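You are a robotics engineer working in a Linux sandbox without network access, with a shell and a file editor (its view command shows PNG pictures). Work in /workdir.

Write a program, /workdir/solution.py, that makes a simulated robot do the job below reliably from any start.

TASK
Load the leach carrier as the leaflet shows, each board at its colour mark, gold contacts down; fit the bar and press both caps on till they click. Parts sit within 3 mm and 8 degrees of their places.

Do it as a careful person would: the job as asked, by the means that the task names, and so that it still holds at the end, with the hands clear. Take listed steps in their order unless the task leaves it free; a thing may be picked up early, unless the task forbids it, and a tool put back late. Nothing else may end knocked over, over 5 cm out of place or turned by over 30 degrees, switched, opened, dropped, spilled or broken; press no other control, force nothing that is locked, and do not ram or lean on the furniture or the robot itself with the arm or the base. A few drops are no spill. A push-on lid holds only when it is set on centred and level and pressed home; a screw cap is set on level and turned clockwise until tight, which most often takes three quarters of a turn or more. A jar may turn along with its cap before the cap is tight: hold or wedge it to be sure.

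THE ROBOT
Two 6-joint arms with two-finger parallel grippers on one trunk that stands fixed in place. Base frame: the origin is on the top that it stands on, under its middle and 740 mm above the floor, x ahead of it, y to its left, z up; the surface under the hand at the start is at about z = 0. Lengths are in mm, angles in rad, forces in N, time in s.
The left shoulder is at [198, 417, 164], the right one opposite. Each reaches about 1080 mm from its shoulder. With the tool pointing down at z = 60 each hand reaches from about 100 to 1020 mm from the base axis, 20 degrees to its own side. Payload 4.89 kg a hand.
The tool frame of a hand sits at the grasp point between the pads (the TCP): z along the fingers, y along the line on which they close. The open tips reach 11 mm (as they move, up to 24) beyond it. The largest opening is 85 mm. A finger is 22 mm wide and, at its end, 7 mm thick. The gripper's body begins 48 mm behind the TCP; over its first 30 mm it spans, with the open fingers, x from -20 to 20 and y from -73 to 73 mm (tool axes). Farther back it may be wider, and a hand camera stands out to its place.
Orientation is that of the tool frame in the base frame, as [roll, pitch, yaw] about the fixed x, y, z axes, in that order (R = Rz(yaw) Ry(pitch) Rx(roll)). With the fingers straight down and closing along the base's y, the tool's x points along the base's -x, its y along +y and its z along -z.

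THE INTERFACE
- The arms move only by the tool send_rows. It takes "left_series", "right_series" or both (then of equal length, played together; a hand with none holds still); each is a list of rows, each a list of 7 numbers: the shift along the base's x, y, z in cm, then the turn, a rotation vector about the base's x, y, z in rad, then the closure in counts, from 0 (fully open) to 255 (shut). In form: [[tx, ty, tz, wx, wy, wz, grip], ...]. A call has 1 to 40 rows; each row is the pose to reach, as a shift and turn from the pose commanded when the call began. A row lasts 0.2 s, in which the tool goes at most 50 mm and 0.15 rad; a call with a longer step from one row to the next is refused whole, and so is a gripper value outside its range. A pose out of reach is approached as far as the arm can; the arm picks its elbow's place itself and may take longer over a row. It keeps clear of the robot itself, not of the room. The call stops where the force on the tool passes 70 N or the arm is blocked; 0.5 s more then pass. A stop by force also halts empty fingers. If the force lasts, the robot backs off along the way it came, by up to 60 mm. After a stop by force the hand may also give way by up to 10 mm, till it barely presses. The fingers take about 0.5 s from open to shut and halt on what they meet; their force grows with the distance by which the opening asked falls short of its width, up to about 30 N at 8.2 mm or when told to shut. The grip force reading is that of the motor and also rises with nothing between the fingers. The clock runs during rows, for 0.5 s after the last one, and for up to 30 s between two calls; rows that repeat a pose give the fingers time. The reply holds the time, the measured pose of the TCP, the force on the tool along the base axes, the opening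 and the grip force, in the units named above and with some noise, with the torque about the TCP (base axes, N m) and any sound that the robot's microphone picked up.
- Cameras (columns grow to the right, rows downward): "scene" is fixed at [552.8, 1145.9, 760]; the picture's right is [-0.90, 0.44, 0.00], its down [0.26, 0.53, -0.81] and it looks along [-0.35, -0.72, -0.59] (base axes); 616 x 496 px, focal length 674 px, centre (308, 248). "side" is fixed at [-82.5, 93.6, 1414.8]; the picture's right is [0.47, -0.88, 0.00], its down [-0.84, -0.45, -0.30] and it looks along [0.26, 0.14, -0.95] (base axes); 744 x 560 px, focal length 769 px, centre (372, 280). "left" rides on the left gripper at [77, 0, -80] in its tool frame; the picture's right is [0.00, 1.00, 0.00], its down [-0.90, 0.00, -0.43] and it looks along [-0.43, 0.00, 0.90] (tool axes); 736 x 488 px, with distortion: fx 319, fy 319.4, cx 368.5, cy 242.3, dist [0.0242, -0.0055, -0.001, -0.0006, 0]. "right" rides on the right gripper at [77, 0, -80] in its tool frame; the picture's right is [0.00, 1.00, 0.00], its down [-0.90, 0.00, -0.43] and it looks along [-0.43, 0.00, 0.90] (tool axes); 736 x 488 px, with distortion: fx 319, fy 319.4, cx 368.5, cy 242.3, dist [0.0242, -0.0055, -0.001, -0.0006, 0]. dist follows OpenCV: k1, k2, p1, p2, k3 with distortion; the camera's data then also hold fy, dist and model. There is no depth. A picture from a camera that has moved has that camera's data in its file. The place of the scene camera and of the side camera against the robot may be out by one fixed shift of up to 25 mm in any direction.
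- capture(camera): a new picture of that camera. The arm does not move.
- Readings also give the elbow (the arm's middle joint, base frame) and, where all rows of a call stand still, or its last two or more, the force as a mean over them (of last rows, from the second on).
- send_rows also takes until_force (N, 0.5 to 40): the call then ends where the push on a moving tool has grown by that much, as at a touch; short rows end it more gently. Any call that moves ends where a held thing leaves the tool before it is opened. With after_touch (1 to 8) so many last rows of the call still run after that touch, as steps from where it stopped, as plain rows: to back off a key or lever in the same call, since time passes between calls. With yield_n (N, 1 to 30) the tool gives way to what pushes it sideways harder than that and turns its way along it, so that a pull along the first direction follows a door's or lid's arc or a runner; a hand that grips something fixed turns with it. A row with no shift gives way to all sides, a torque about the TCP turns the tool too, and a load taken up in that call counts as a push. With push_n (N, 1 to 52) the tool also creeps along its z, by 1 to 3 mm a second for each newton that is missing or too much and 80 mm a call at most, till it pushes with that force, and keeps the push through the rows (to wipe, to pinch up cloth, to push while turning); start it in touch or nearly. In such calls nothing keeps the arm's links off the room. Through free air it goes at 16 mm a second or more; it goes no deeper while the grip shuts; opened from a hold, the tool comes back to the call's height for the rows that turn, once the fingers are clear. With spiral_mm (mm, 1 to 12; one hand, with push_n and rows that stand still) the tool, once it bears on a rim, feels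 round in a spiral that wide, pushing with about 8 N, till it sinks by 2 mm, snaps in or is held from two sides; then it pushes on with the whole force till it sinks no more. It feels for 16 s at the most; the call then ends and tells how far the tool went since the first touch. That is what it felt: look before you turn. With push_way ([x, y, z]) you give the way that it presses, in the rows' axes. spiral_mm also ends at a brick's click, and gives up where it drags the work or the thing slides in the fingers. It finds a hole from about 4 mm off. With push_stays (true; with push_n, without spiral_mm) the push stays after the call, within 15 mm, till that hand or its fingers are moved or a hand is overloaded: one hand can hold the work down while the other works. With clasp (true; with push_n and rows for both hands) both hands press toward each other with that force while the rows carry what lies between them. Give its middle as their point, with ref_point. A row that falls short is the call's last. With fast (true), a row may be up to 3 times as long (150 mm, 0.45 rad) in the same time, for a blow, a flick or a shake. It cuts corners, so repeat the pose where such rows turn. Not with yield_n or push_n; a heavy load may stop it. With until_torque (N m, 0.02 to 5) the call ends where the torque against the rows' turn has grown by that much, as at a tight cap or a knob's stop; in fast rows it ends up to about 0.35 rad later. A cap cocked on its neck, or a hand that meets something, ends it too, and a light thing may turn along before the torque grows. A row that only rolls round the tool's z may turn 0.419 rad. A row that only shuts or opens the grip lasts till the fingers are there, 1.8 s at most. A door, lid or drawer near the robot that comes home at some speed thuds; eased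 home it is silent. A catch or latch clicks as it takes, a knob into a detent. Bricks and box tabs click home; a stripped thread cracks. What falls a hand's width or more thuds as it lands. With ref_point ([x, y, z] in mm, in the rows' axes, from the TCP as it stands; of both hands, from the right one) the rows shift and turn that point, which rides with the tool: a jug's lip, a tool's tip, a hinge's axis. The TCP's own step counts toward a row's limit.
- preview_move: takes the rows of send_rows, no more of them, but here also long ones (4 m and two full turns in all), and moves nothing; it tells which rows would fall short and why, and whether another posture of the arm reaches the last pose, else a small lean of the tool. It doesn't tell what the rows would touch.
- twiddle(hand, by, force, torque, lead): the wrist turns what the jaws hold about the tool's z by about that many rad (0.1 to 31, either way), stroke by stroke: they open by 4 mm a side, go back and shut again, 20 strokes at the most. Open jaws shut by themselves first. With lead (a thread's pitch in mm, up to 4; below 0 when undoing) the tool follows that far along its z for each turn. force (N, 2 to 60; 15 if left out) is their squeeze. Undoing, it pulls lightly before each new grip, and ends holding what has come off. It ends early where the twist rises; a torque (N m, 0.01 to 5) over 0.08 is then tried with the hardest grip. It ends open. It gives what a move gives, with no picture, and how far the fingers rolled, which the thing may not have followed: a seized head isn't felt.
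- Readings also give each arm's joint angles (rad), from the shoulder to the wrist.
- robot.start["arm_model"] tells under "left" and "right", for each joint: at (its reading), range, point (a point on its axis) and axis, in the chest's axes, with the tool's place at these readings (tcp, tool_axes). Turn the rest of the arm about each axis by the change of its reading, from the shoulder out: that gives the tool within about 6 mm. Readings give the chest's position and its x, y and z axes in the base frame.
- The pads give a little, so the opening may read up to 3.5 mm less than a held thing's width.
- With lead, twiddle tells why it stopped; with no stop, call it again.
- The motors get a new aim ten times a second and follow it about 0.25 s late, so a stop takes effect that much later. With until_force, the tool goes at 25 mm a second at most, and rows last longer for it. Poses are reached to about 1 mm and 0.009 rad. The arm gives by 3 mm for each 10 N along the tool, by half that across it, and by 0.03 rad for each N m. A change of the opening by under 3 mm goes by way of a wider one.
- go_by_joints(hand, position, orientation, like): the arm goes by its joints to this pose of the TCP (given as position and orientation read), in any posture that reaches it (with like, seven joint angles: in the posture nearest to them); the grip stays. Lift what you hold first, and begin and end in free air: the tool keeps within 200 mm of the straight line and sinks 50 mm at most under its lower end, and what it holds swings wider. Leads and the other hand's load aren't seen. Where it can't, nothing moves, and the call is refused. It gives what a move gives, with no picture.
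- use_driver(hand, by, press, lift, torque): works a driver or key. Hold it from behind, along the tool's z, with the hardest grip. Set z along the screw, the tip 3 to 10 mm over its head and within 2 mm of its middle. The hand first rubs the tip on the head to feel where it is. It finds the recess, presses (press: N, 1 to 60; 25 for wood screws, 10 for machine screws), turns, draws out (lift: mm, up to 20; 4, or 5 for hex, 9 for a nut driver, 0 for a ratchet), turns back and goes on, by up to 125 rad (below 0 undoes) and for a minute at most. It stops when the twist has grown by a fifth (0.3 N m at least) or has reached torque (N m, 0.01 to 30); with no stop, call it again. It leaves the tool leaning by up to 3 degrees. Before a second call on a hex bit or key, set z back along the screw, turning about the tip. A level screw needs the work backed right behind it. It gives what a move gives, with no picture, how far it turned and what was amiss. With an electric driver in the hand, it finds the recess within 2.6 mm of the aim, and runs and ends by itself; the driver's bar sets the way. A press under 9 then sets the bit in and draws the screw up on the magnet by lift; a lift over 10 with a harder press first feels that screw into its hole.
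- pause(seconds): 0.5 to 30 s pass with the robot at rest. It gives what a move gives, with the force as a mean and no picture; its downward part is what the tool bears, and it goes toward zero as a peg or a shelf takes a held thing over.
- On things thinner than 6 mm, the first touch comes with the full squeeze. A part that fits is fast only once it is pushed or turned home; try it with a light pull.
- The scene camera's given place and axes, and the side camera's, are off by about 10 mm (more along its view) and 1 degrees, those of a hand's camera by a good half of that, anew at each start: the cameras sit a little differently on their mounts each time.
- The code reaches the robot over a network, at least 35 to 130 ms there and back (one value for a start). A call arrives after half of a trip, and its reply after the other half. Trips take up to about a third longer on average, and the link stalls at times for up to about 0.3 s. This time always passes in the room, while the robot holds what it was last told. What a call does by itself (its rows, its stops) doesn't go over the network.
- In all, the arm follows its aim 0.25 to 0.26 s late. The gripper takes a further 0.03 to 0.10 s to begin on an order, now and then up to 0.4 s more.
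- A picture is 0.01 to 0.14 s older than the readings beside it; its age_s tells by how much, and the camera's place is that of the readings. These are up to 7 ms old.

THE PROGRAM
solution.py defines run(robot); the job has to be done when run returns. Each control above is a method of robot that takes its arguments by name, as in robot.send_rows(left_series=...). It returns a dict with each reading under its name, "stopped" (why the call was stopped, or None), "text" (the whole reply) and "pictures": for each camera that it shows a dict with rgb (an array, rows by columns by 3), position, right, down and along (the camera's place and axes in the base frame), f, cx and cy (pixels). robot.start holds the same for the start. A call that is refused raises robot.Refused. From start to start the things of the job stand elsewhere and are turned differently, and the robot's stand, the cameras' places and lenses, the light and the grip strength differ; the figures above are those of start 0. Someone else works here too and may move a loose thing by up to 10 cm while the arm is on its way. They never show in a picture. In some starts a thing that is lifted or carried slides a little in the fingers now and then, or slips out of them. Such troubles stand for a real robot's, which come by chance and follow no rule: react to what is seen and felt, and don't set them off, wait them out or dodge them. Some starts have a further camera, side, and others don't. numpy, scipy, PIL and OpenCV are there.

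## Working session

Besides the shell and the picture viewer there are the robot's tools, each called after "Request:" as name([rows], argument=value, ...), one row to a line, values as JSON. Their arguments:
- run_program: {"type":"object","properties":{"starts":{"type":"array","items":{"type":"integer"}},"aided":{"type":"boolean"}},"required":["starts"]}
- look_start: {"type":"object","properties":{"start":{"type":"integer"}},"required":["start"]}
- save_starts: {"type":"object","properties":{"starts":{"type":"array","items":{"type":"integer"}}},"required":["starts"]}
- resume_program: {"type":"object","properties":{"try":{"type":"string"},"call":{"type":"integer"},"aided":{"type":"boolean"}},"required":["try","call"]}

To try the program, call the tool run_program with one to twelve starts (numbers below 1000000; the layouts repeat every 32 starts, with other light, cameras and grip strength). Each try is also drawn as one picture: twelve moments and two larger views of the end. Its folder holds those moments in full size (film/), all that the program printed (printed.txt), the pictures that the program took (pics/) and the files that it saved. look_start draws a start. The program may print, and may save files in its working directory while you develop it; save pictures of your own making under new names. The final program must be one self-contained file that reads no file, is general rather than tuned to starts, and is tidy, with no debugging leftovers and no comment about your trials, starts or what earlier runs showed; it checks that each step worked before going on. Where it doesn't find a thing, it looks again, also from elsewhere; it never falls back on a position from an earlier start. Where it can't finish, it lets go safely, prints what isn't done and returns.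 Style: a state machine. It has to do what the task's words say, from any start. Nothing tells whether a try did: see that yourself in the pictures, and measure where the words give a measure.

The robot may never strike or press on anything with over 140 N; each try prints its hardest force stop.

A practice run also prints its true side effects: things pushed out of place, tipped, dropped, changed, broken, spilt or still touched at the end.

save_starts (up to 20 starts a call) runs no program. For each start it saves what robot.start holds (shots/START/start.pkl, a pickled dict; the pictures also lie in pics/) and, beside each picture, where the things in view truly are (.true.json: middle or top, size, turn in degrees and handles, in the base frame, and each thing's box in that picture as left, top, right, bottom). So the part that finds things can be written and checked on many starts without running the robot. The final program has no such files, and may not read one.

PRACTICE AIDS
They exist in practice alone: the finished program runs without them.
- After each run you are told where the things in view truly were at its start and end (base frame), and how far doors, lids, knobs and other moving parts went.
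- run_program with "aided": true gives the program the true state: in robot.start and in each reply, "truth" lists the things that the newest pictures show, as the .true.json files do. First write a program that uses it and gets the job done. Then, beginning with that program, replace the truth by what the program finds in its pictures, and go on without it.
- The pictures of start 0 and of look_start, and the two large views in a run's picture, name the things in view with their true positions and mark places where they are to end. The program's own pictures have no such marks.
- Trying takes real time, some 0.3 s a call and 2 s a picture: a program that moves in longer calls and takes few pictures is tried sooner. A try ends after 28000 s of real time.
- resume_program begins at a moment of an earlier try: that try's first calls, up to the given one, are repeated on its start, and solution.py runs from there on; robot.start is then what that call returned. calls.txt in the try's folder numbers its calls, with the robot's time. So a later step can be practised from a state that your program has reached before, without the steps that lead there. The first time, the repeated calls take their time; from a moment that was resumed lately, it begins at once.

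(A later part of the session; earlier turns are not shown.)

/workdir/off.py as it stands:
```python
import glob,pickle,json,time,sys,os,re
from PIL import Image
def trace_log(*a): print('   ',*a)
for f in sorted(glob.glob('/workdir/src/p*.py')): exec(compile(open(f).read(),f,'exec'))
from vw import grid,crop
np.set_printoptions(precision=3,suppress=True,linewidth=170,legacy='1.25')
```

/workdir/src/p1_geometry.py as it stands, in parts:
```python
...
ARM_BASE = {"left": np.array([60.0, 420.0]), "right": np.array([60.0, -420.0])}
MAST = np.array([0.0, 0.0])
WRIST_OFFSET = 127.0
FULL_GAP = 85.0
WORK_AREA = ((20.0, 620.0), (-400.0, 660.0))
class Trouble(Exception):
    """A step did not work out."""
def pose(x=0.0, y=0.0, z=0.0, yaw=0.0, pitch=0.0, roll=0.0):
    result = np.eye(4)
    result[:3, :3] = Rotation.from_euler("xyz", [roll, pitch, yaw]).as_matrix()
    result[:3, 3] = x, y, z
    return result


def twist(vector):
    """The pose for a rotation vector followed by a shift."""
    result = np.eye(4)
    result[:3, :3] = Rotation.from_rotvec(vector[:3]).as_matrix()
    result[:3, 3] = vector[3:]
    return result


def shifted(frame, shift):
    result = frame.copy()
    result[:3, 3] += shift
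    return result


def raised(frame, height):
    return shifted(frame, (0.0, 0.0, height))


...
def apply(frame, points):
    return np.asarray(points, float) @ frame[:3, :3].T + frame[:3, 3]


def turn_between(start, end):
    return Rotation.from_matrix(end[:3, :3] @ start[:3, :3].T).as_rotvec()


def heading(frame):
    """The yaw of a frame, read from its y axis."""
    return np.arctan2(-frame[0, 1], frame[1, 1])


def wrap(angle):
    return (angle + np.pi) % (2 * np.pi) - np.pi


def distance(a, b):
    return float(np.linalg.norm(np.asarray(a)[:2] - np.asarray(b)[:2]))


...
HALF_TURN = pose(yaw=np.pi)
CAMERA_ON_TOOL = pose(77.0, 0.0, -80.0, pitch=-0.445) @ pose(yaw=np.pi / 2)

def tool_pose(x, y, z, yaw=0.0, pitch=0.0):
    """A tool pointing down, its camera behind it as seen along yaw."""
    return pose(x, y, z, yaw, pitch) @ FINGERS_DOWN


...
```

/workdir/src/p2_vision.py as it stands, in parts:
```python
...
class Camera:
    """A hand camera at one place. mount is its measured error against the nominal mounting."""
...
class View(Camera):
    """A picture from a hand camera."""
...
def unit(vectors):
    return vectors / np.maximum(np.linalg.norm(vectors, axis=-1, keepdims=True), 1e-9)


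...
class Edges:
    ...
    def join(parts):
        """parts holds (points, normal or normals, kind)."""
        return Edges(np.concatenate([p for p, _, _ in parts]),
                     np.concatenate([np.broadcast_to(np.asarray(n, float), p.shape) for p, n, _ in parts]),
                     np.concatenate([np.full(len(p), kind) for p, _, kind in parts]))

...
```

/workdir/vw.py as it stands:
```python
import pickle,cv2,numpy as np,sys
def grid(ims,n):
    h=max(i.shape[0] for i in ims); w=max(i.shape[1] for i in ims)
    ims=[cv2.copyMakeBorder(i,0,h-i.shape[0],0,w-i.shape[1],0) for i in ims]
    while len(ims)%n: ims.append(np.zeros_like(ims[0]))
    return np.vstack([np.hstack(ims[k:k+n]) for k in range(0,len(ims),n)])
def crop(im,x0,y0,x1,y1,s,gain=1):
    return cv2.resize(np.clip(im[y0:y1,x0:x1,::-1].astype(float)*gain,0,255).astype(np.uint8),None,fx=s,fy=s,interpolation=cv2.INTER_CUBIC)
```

```bash
cd /workdir && cat > /tmp/a.py <<'E'
exec(open('off.py').read())
S9=pickle.load(open('runs/009_start1/shots.pkl','rb'))
ims=[crop(S9[k*7+j]['pic']['rgb'],270,130,440,488,1.5,1.4) for k,j in [(0,3),(1,3),(1,4),(2,3),(2,4),(4,3)]]
cv2.imwrite('v/a.png',grid(ims,6))
E
python3 /tmp/a.py; sed -n 12,75p runs/009_start1/log.txt | cut -c1-170 | grep -E "shut|insert|open|lift|^\[[0-9]"
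```

```text
shut right t 18.7 to [ 279. -110.   47.] err [-1.1 -0.2 -0.2] [-0.2 -3.   3.4] F [0.6, 0.9, 0.3] [0.03, 0.01, 0.08] gap 2.4 20.5  
lift right t 20.2 to [ 279 -110   62] err [-0.5 -0.3 -0.3] [-2.1 -2.6  0.4] F [0.3, -0.9, 0.0] [0.01, 0.03, 0.03] gap 1.9 20.1  
insert right t 26.2 to [327.7  93.6  43. ] err [ 0.51  0.4  11.6 ] [ 4.6 -2.9  3.4] F [-0.1, 0.4, 0.7] [-0.03, -0.06, 0.0] gap 1.9 20.4 stopped in row 6 (right hand): the
[328.2  94.   54.6]
open right t 27.4 to [328.2  94.   54.6] err [-1.2 -0.9  0. ] [0. 0. 0.] F [0.2, -0.1, 1.0] [0.0, 0.01, 0.0] gap 10.0 0.1  
shut right t 33.9 to [283.2 -88.3  47. ] err [-0.3 -1.6 -1.2] [-3.1  2.7 -1.6] F [0.3, 0.0, 0.0] [0.01, -0.03, 0.02] gap 2.1 19.7  
lift right t 35.3 to [283.2 -88.3  62. ] err [-1.2 -1.2 -0.5] [-3.1  2.7 -1.6] F [-0.3, 0.3, -1.3] [0.02, -0.02, -0.04] gap 2.1 19.7  
insert right t 42.6 to [326.5 193.6  43. ] err [-0.27 -0.6   2.9 ] [-1.6  2.  -1.6] F [0.0, 0.3, 0.7] [0.02, 0.01, 0.03] gap 2.1 20.1 stopped in row 9 (right hand): the f
[326.2 193.   45.9]
open right t 44.0 to [326.2 193.   45.9] err [-0.2 -1.  -0.2] [0. 0. 0.] F [0.0, -0.9, 0.3] [0.02, -0.01, 0.01] gap 9.9 0.1  
shut right t 51.0 to [252. -60.  47.] err [-0.4 -0.3  0. ] [-4.7  5.   0.4] F [0.0, -2.0, 0.5] [-0.08, 0.01, -0.05] gap 2.2 20.1  
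lift right t 52.4 to [252 -60  62] err [-0.9 -0.6 -1. ] [-2.8  4.6  1.4] F [0.6, 0.3, 0.2] [-0.02, -0.02, -0.01] gap 2.2 20.2  
insert right t 58.8 to [291.7 113.2  43. ] err [-0.45 -0.67  4.1 ] [ 0.4 -2.   1.4] F [0.9, 1.6, 0.3] [0.01, 0.05, -0.04] gap 2.2 20.0 stopped in row 8 (right hand): the 
[291.3 112.5  47.1]
open right t 60.2 to [291.3 112.5  47.1] err [0. 0. 0.] [0. 0. 0.] F [-0.2, -0.2, -0.5] [0.01, 0.02, 0.0] gap 10.0 0.1  
shut right t 66.8 to [323.  -73.3  47. ] err [-2.1  0.6  1.1] [-2.6  5.6 -1.6] F [-1.4, -0.6, -0.1] [-0.09, 0.0, 0.03] gap 2.0 20.3  
lift right t 68.2 to [323.  -73.3  62. ] err [-1.2  0.6  0.1] [-0.8  4.2 -3.6] F [-0.1, 0.5, 0.5] [0.02, 0.0, 0.01] gap 2.0 20.5  
insert right t 75.3 to [363.1 114.   43. ] err [ 0.56  0.76 14.1 ] [-5.6  2.  -6.6] F [-0.6, -0.1, 1.2] [-0.01, 0.0, 0.03] gap 2.0 20.4 stopped in row 4 (right hand): the
[363.7 114.8  57.1]
open right t 76.8 to [363.7 114.8  57.1] err [0. 0. 0.] [0. 0. 0.] F [-1.0, 0.3, 0.5] [0.0, 0.0, -0.01] gap 10.0 0.0  
shut right t 83.7 to [ 275.  -131.7   47. ] err [1.2 0.  1. ] [ 3.5 -0.7  5.4] F [-0.4, -0.3, -0.1] [-0.02, -0.01, 0.0] gap 1.7 20.2  
lift right t 85.1 to [ 275.  -131.7   62. ] err [-0.1 -0.2 -0.3] [ 3.5 -0.7  5.4] F [0.3, -0.2, 0.2] [0.01, 0.0, -0.01] gap 1.7 19.9  
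```

View /workdir/v/a.png

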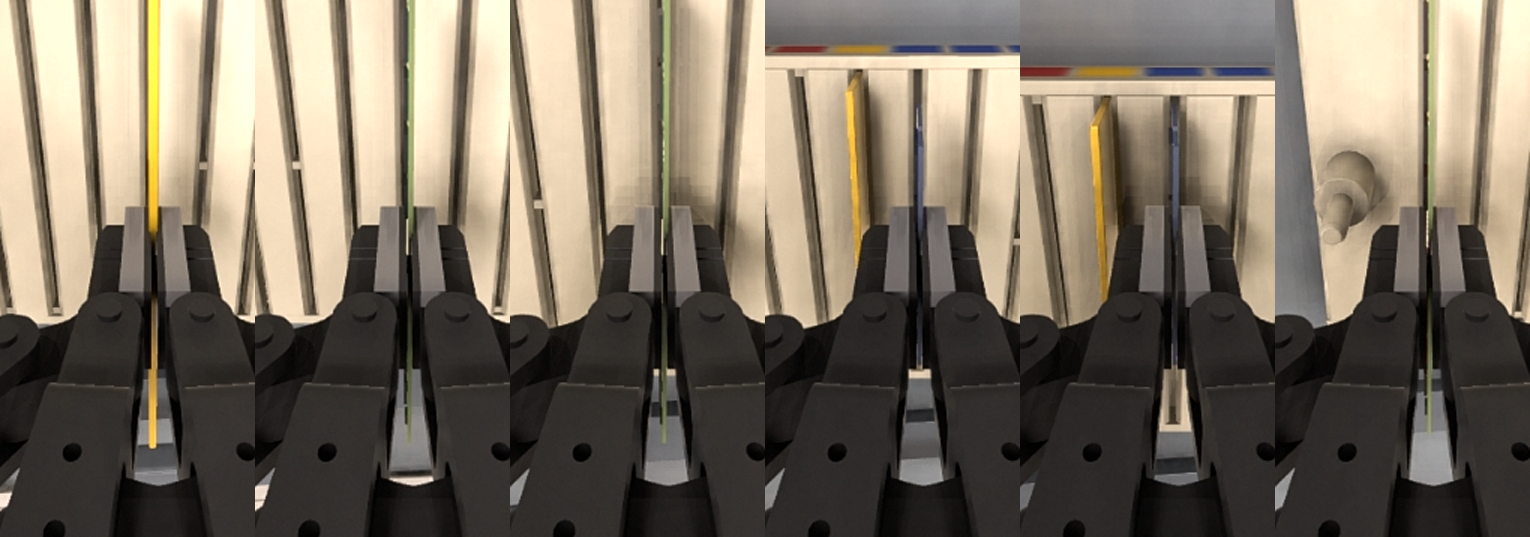

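```bash
cd /workdir && cat > /tmp/a.py <<'E'
exec(open('off.py').read())
S8=pickle.load(open('runs/008_start1/shots.pkl','rb'))
a=S8[1]['pic']['rgb'][:,:,::-1]
b=pickle.load(open('shots/1/start.pkl','rb'))
cv2.imwrite('v/a.png',grid([a,b['pictures']['scene']['rgb'][:,:,::-1]],2))
for k in range(0,32,4):
    b=pickle.load(open(f'shots/{k}/start.pkl','rb')); print(k,b['left_position'],b['right_position'],b['right_orientation'],b['chest position'],list(b['pictures']))
print([k for k in b])
E
python3 /tmp/a.py
```

```text
0 [206.7, 924.9, 317.0] [473.5, 30.7, 250.1] [3.141, 0.0, 3.141] [-0.0, -0.1, 163.8] ['scene', 'right', 'left', 'side']
4 [454.6, 619.1, 298.9] [474.7, 9.9, 251.8] [-3.141, 0.0, -3.142] [0.0, -0.1, 164.2] ['scene', 'right', 'left', 'side']
8 [166.4, 806.7, 271.3] [465.1, 93.6, 268.0] [3.141, 0.0, -3.141] [-0.0, -0.1, 164.0] ['scene', 'right', 'left', 'side']
12 [442.1, 480.0, 315.5] [387.4, 23.2, 346.5] [3.141, 0.0, 3.142] [-0.2, 0.2, 164.0] ['scene', 'right', 'left', 'side']
16 [557.8, 582.1, 332.2] [387.9, 24.0, 322.7] [3.141, 0.0, -3.142] [-0.0, 0.0, 163.9] ['scene', 'right', 'left', 'side']
20 [297.7, 771.8, 330.7] [384.3, 57.5, 343.8] [-3.141, 0.0, 3.141] [0.1, -0.2, 164.0] ['scene', 'right', 'left', 'side']
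24 [290.0, 766.1, 283.9] [385.4, 47.8, 346.2] [-3.141, 0.0, 3.141] [0.0, -0.0, 163.9] ['scene', 'right', 'left', 'side']
28 [430.8, 608.1, 242.8] [471.7, 51.7, 252.8] [3.141, 0.0, -3.14] [-0.1, 0.0, 164.1] ['scene', 'right', 'left', 'side']
['stopped', 'text', 'clock', 'left_position', 'left_orientation', 'left_force', 'left_ft_torque', 'left_finger_gap', 'left_finger_force', 'left_joint angles', 'left_elbow', 'right_position', 'right_orientation', 'right_force', 'right_ft_torque', 'right_finger_gap', 'right_finger_force', 'right_joint angles', 'right_elbow', 'chest position', 'chest axes', 'pictures', 'arm_model']
```

View /workdir/v/a.png

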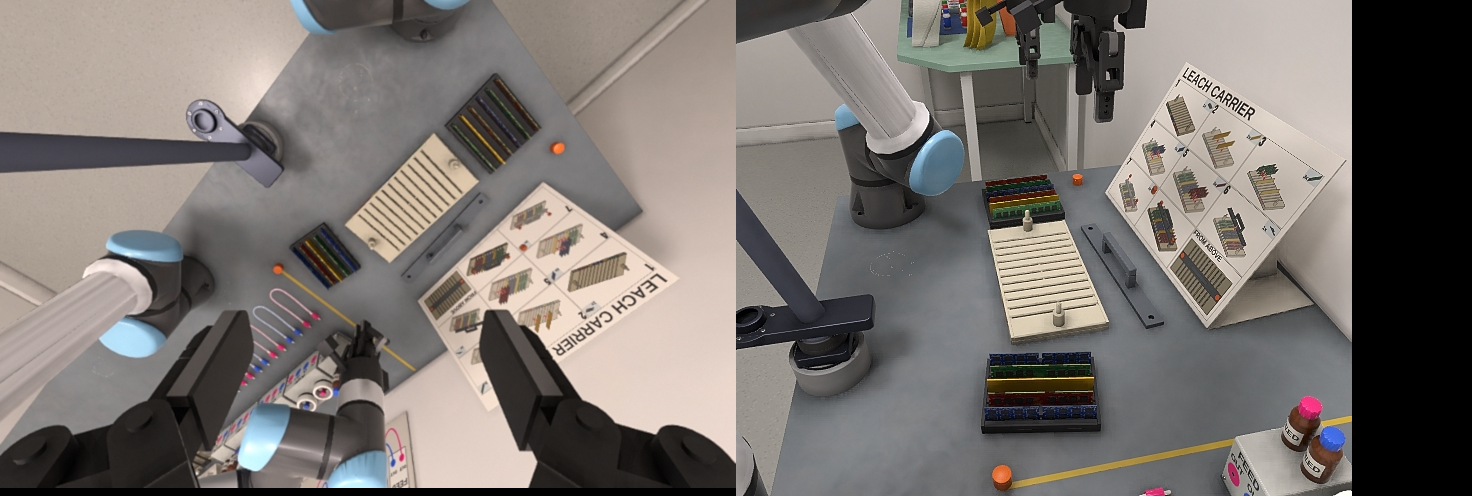

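```bash
cd /workdir && df -h . | tail -1 && ls runs/009_start1/pics | head -5 && cat runs/009_start1/pics/$(ls runs/009_start1/pics | grep json | sed -n 6p) | head -c 900; echo; head -5 runs/009_start1/calls.txt | cut -c1-200; python3 - <<'E'
import pickle
b=pickle.load(open('shots/1/start.pkl','rb'))
print(b['arm_model']['right'])
E
```

```text
/dev/vda        252G  1.7G   80G   3% /
000_left.json
000_left.png
000_right.json
000_right.png
000_scene.json
{"position": [202.0, -95.3, 126.7], "right": [0.1902, 0.9817, -0.0006], "down": [0.8852, -0.1712, 0.4325], "along": [0.4245, -0.0827, -0.9016], "f": 319.0, "cx": 368.5, "cy": 242.3, "fy": 319.4, "dist": [0.0242, -0.0055, -0.001, -0.0006, 0], "model": "radial", "age_s": 0.107}
1 1.9 s send_rows
2 3.4 s send_rows
3 5.4 s send_rows
4 7.1 s send_rows
5 7.1 s preview_move
{'at': [0.74107, 0.16511, 0.0, 1.40272, 1.56853, 1.57062, 0.74107], 'range': [[-2.96706, 2.96706], [-1.65806, 1.95477], [0.0, 0.0], [0.03491, 2.86234], [-1.15192, 4.76475], [-2.96706, 2.96706], [-3.05433, 3.05433]], 'point': [[60.0, -420.0, 0.0], [-33.2, -318.2, 0.0], [-33.2, -318.2, 0.0], [106.8, -367.7, 419.3], [396.0, -103.0, 420.4], [310.3, -9.3, 420.4], [384.1, 58.2, 320.5]], 'axis': [[0.0, 0.0, 1.0], [-0.6751, 0.7378, 0.0], [0.0, 0.0, 0.0], [-0.6751, 0.7378, 0.0], [0.6751, -0.7378, 0.0], [-0.7378, -0.6751, -0.0008], [0.0005, 0.0006, -1.0]], 'slides': [False, False, False, False, False, False, False], 'tcp': [384.2, 58.3, 178.5], 'tool_axes': [[-1.0, 0.0, -0.0005], [0.0, 1.0, 0.0006], [0.0005, 0.0006, -1.0]]}
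```

```bash
cd /workdir && cat > src/p4_hand.py <<'E'


# ---------------------------------------------------------------------------------------------
# The hands

SAFE_HEIGHT = 115.0
PARK = {"left": tool_pose(150, 180, 640, -0.8), "right": tool_pose(350, -470, 380, 0.0)}
OPEN_GROUND = {"left": (410.0, 340.0), "right": (370.0, -60.0)}
TOO_STRAINED = 12.0
ROWS_PER_CALL = 22


class Dropped(Trouble):
    """A held thing left the fingers."""


def viewpoint(target, yaw, height, lean):
    """The tool pose whose camera, facing along yaw, looks at the target from this height."""
    tool = tool_pose(0, 0, 0, yaw, CAMERA_LEAN - lean)
    back = height * np.tan(lean)
    eye = np.asarray(target, float) + (-back * np.cos(yaw), -back * np.sin(yaw), height)
    return shifted(tool, eye - (tool @ CAMERA_ON_TOOL)[:3, 3])


def leaflet_overlap(tool):
    """How far the gripper or its camera reaches into the room where the leaflet leans."""
    hull = apply(tool, [(x, y, z) for x, ys, z in ((-20, 75, -48), (20, 75, -48), (100, 25, -65)) for y in (-ys, ys)])
    return max(0.0, np.max(hull[:, 0] - 0.5 * hull[:, 2]) - 480.0)


class Hand:
    """One arm. Every move is reckoned from the measured pose, so that servo errors don't add up."""

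    def __init__(self, robot, name):
        self.robot, self.name = robot, name
        self.handedness = 1 if name == "left" else -1
        self.lens = robot.start["pictures"][name]
        self.mount = None
        self.grip = 0
        self.holding = False
        self._note(robot.start)

    def _note(self, reply):
        roll, pitch, yaw = reply[self.name + "_orientation"]
        self.tool = pose(*reply[self.name + "_position"], yaw, pitch, roll)
        self.gap = reply[self.name + "_finger_gap"]
        self.joints = reply[self.name + "_joint angles"]

    @property
    def parked(self):
        return np.linalg.norm(self.tool[:3, 3] - PARK[self.name][:3, 3]) < 15

    def camera_at(self, tool, gap=None):
        return Camera(self.lens, tool, self.gap if gap is None else gap, self.mount)

    def look(self):
        return View(self.robot.capture(camera=self.name)["pictures"][self.name], self.gap, self.mount)

    # Judging poses

    def _wrist(self, tool):
        """The wrist's distance from the arm's axis, its height, and the yaw that leaves it unwound."""
        wrist = apply(tool, (0, 0, -WRIST_LENGTH))
        dx, dy = wrist[:2] - ARM_BASE[self.name]
        radius = max(np.hypot(dx, dy), WRIST_OFFSET + 1)
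        return radius, wrist[2], np.arctan2(dy, dx) + self.handedness * np.arcsin(WRIST_OFFSET / radius)

    def strain(self, tool):
        """Zero for an easy pose, more as it nears the limits of the arm or the robot's own body."""
        radius, height, neutral = self._wrist(tool)
        stretch = np.hypot(np.sqrt(radius ** 2 - WRIST_OFFSET ** 2) - 100, height - SHOULDER_HEIGHT)
        winding = abs(wrap(heading(tool) - neutral))
        strain = max(0, 250 - radius) / 6 + max(0, stretch - 780) / 5 + max(0, winding - 2.7) * 40 + 0.1 * winding
        for point in apply(tool, [(0, 0, 0), (90, 0, -80)]):
            for spot, room in ((ARM_BASE["left"], 170), (ARM_BASE["right"], 170), (MAST, 130)):
                strain += max(0, room - distance(point, spot)) / 15
        return strain

    def _rows(self, poses):
        rows, last = [], np.zeros(3)
        for target in poses:
            turn = turn_between(self.tool, target)
            other_way = turn - 2 * np.pi * unit(turn)
            last = other_way if np.linalg.norm(other_way - last) < np.linalg.norm(turn - last) else turn
            rows.append([*map(float, (target[:3, 3] - self.tool[:3, 3]) / 10), *map(float, last), self.grip])
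        return {self.name + "_series": rows}

    def _path(self, stops, step, turn_step, unwind):
        """Poses along straight lines through the stops. With unwind, turns respect the wrist's range."""
        path, start = [], self.tool
        by_joints = self.handedness * (self.joints[6] - self.joints[0])
        start_yaw = by_joints + wrap(heading(start) - by_joints)
        for end in stops:
            anchor = self._wrist(end)[2] if unwind else start_yaw
            end_yaw = anchor + wrap(heading(end) - anchor)
            upright = pose(yaw=-start_yaw) @ start
            lean = turn_between(upright, pose(yaw=-end_yaw) @ end)
            shift = end[:3, 3] - start[:3, 3]
            count = int(max(np.linalg.norm(shift) / step,
                            (abs(end_yaw - start_yaw) + np.linalg.norm(lean)) / turn_step)) + 1
            for share in np.arange(1, count + 1) / count:
                between = pose(yaw=start_yaw + share * (end_yaw - start_yaw)) @ twist([*share * lean, 0, 0, 0]) @ upright
                between[:3, 3] = start[:3, 3] + share * shift
                path.append(between)
            start, start_yaw = end, end_yaw
        return path

    def can_pass(self, stops, unwind=False):
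        try:
            reply = self.robot.preview_move(**self._rows(self._path(stops, 150.0, 0.7, unwind)))
        except self.robot.Refused:
            return False
        return "fall short" not in reply["text"]

    def route(self, target):
        """Stops that lead to the target above everything on the bench, or None."""
        rise, fall = (raised(p, max(0.0, SAFE_HEIGHT - p[2, 3])) for p in (self.tool, target))
        middle = tool_pose(*OPEN_GROUND[self.name], max(rise[2, 3], fall[2, 3], 200.0), -0.4 * self.handedness)
        for detour in ([], [middle]):
            if self.can_pass([rise, *detour, fall, target], unwind=True):
                return [rise, *detour, fall, target]
        return None

    # Moving

    def _send(self, poses, **options):
        reply = self.robot.send_rows(**self._rows(poses), **options)
        self._note(reply)
        if self.holding and (self.gap < 0.7 or "left the" in (reply["stopped"] or "")):
            self.holding = False
            raise Dropped("a part slipped out of the fingers")
        if reply["stopped"] and not options:
            raise Trouble(f"the {self.name} arm was stopped: {reply['stopped']}")
        return reply

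    def move(self, *stops, unwind=False):
        path = self._path(stops, 42.0, 0.13, unwind) + [stops[-1]]
        for first in range(0, len(path), ROWS_PER_CALL):
            self._send(path[first:first + ROWS_PER_CALL])
        if np.linalg.norm(self.tool[:3, 3] - stops[-1][:3, 3]) > 10:
            raise Trouble(f"the {self.name} arm fell short")

    def rise(self, height=SAFE_HEIGHT):
        if self.tool[2, 3] < height - 12:
            self.move(raised(self.tool, height - self.tool[2, 3]))

    def try_travel(self, target):
        stops = self.route(target)
        if stops:
            self.rise()
            self.move(*stops[1:], unwind=True)
        return bool(stops)

    def travel(self, target):
        if not self.try_travel(target):
            raise Trouble(f"the {self.name} arm finds no way")

    def settle(self, target, point=(0.0, 0.0, 0.0), tolerance=0.5):
        """Brings a point that rides with the tool to where the target pose has it."""
        for _ in range(6):
            error = apply(self.tool, point) - apply(target, point)
            if np.linalg.norm(error * (1, 1, 0.5)) < tolerance and np.linalg.norm(turn_between(self.tool, target)) < 0.008:
                break
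            self.move(target)
        trace_log("settled", _, np.round(apply(self.tool, point) - apply(target, point), 2), np.round(turn_between(self.tool, target) * 1000, 1))  #DBG

    def feel_down(self, depth, force, step=2.0):
        """Lowers the tool by depth or until the force has grown by that much. Gives the reply."""
        end = raised(self.tool, -depth)
        return self._send(self._path([end], max(step, depth / 35), 1.0, False), until_force=force)

    def set_gap(self, gap):
        self.grip = int(round(255 * (1 - gap / FULL_GAP)))
        self.holding = False
        self._send([self.tool] * 3)

    def grasp(self, least, most):
        """Shuts the fingers and tells whether what they hold is of the expected thickness."""
        self.set_gap(0.0)
        self.holding = least < self.gap < most
        return self.holding
E
python3 - <<'E'
import re
p='/workdir/src/p1_geometry.py'; s=open(p).read()
s=s.replace("WRIST_OFFSET = 127.0\n","SHOULDER_HEIGHT = 164.0\nWRIST_OFFSET = 127.0\nWRIST_LENGTH = 242.0\nCAMERA_LEAN = 0.445\n")
s=s.replace("pitch=-0.445","pitch=-CAMERA_LEAN")
open(p,'w').write(s)
E
cat > dev_tail.py <<'E'


# ---- dev only ----
import time as _time, pickle as _pickle, traceback as _tb, sys as _sys
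np.set_printoptions(precision=3, suppress=True, linewidth=200, legacy='1.25')
_log = open('log.txt', 'w')
_D = dict(clock=0.0, truth={}, n=0, meta=[], t0=_time.time())
def trace_log(*a): print('%7.1f' % _D['clock'], *a, file=_log, flush=True)
class _Proxy:
    def __init__(s, r):
        s._r = r; s.start = r.start; s.Refused = r.Refused
    def __getattr__(s, name):
        f = getattr(s._r, name)
        def call(**kw):
            _D['n'] += 1
            try: r = f(**kw)
            except s.Refused as e:
                trace_log('#%d' % _D['n'], name, 'REFUSED', str(e)[:200]); raise
            _D['clock'] = r.get('clock', _D['clock'])
            if name == 'capture':
                pic = r['pictures'][kw['camera']]
                fr = _sys._getframe(1); names = []; hand = fr.f_locals.get('self')
                while fr and len(names) < 4: names.append(fr.f_code.co_name); fr = fr.f_back
                k = len(_D['meta'])
                _D['meta'].append(dict(k=k, call=_D['n'], by=names, hand=kw['camera'], gap=getattr(hand, 'gap', 85), mount=getattr(hand, 'mount', None), truth=r.get('truth'), pic={a: b for a, b in pic.items() if a != 'rgb'}))
                _pickle.dump(_D['meta'], open('meta.pkl', 'wb'))
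                _D['truth'] = r.get('truth')
                trace_log('#%d' % _D['n'], 'PIC', k, kw['camera'], names[1:3])
            elif name == 'preview_move':
                if 'fall short' in r['text']: trace_log('#%d' % _D['n'], 'preview', r['text'][:170])
            else:
                h = 'left' if 'left_series' in kw else 'right'
                extra = [l for l in r['text'].split('\n') if not l.startswith(('left', 'right', 'chest', 'clock', 'stopped in'))]
                trace_log('#%d' % _D['n'], ' mv', h[0], len(kw.get(h + '_series', [])), r[h + '_position'], 'F', r[h + '_force'], r[h + '_ft_torque'], 'gap', r[h + '_finger_gap'], {k: v for k, v in kw.items() if 'series' not in k} or '', (r['stopped'] or '')[:110], extra or '')
            return r
        return call
_run = run
def run(robot):
    try: _run(_Proxy(robot))
    except Exception:
        print(_tb.format_exc()[-900:]); trace_log(_tb.format_exc())
    print('calls', _D['n'], 'pics', len(_D['meta']), 'real %.0f' % (_time.time() - _D['t0']))
E
cat > build.py <<'E'
import glob,sys,re
s=''.join(open(f).read() for f in sorted(glob.glob('/workdir/src/p*.py')))
if 'final' in sys.argv:
    s=''.join(l for l in s.splitlines(True) if not l.rstrip().endswith('#DBG'))
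    assert 'trace_log' not in s
else:
    s+=open('/workdir/dev_tail.py').read()
    for a in sys.argv[1:]: s+='\n'+open(a).read()
compile(s,'solution.py','exec')
open('/workdir/solution.py','w').write(s); print(len(s.splitlines()),'lines')
E
cat >> off.py <<'E'
def load(run):
    d=glob.glob(f'/workdir/runs/{run:03d}_*')[0]; M=pickle.load(open(d+'/meta.pkl','rb'))
    fs=[f for f in sorted(glob.glob(d+'/pics/*.png'),key=lambda f:int(os.path.basename(f).split('_')[0])) if not os.path.basename(f).startswith('000')]
    for m,f in zip(M,fs): m['file']=f
    return M
def view_of(m,mount='own'):
    p=dict(m['pic']); p['rgb']=np.array(Image.open(m['file']).convert('RGB'))
    return View(p,m['gap'],m['mount'] if isinstance(mount,str) else mount)
E
```

```text
(no output)
```

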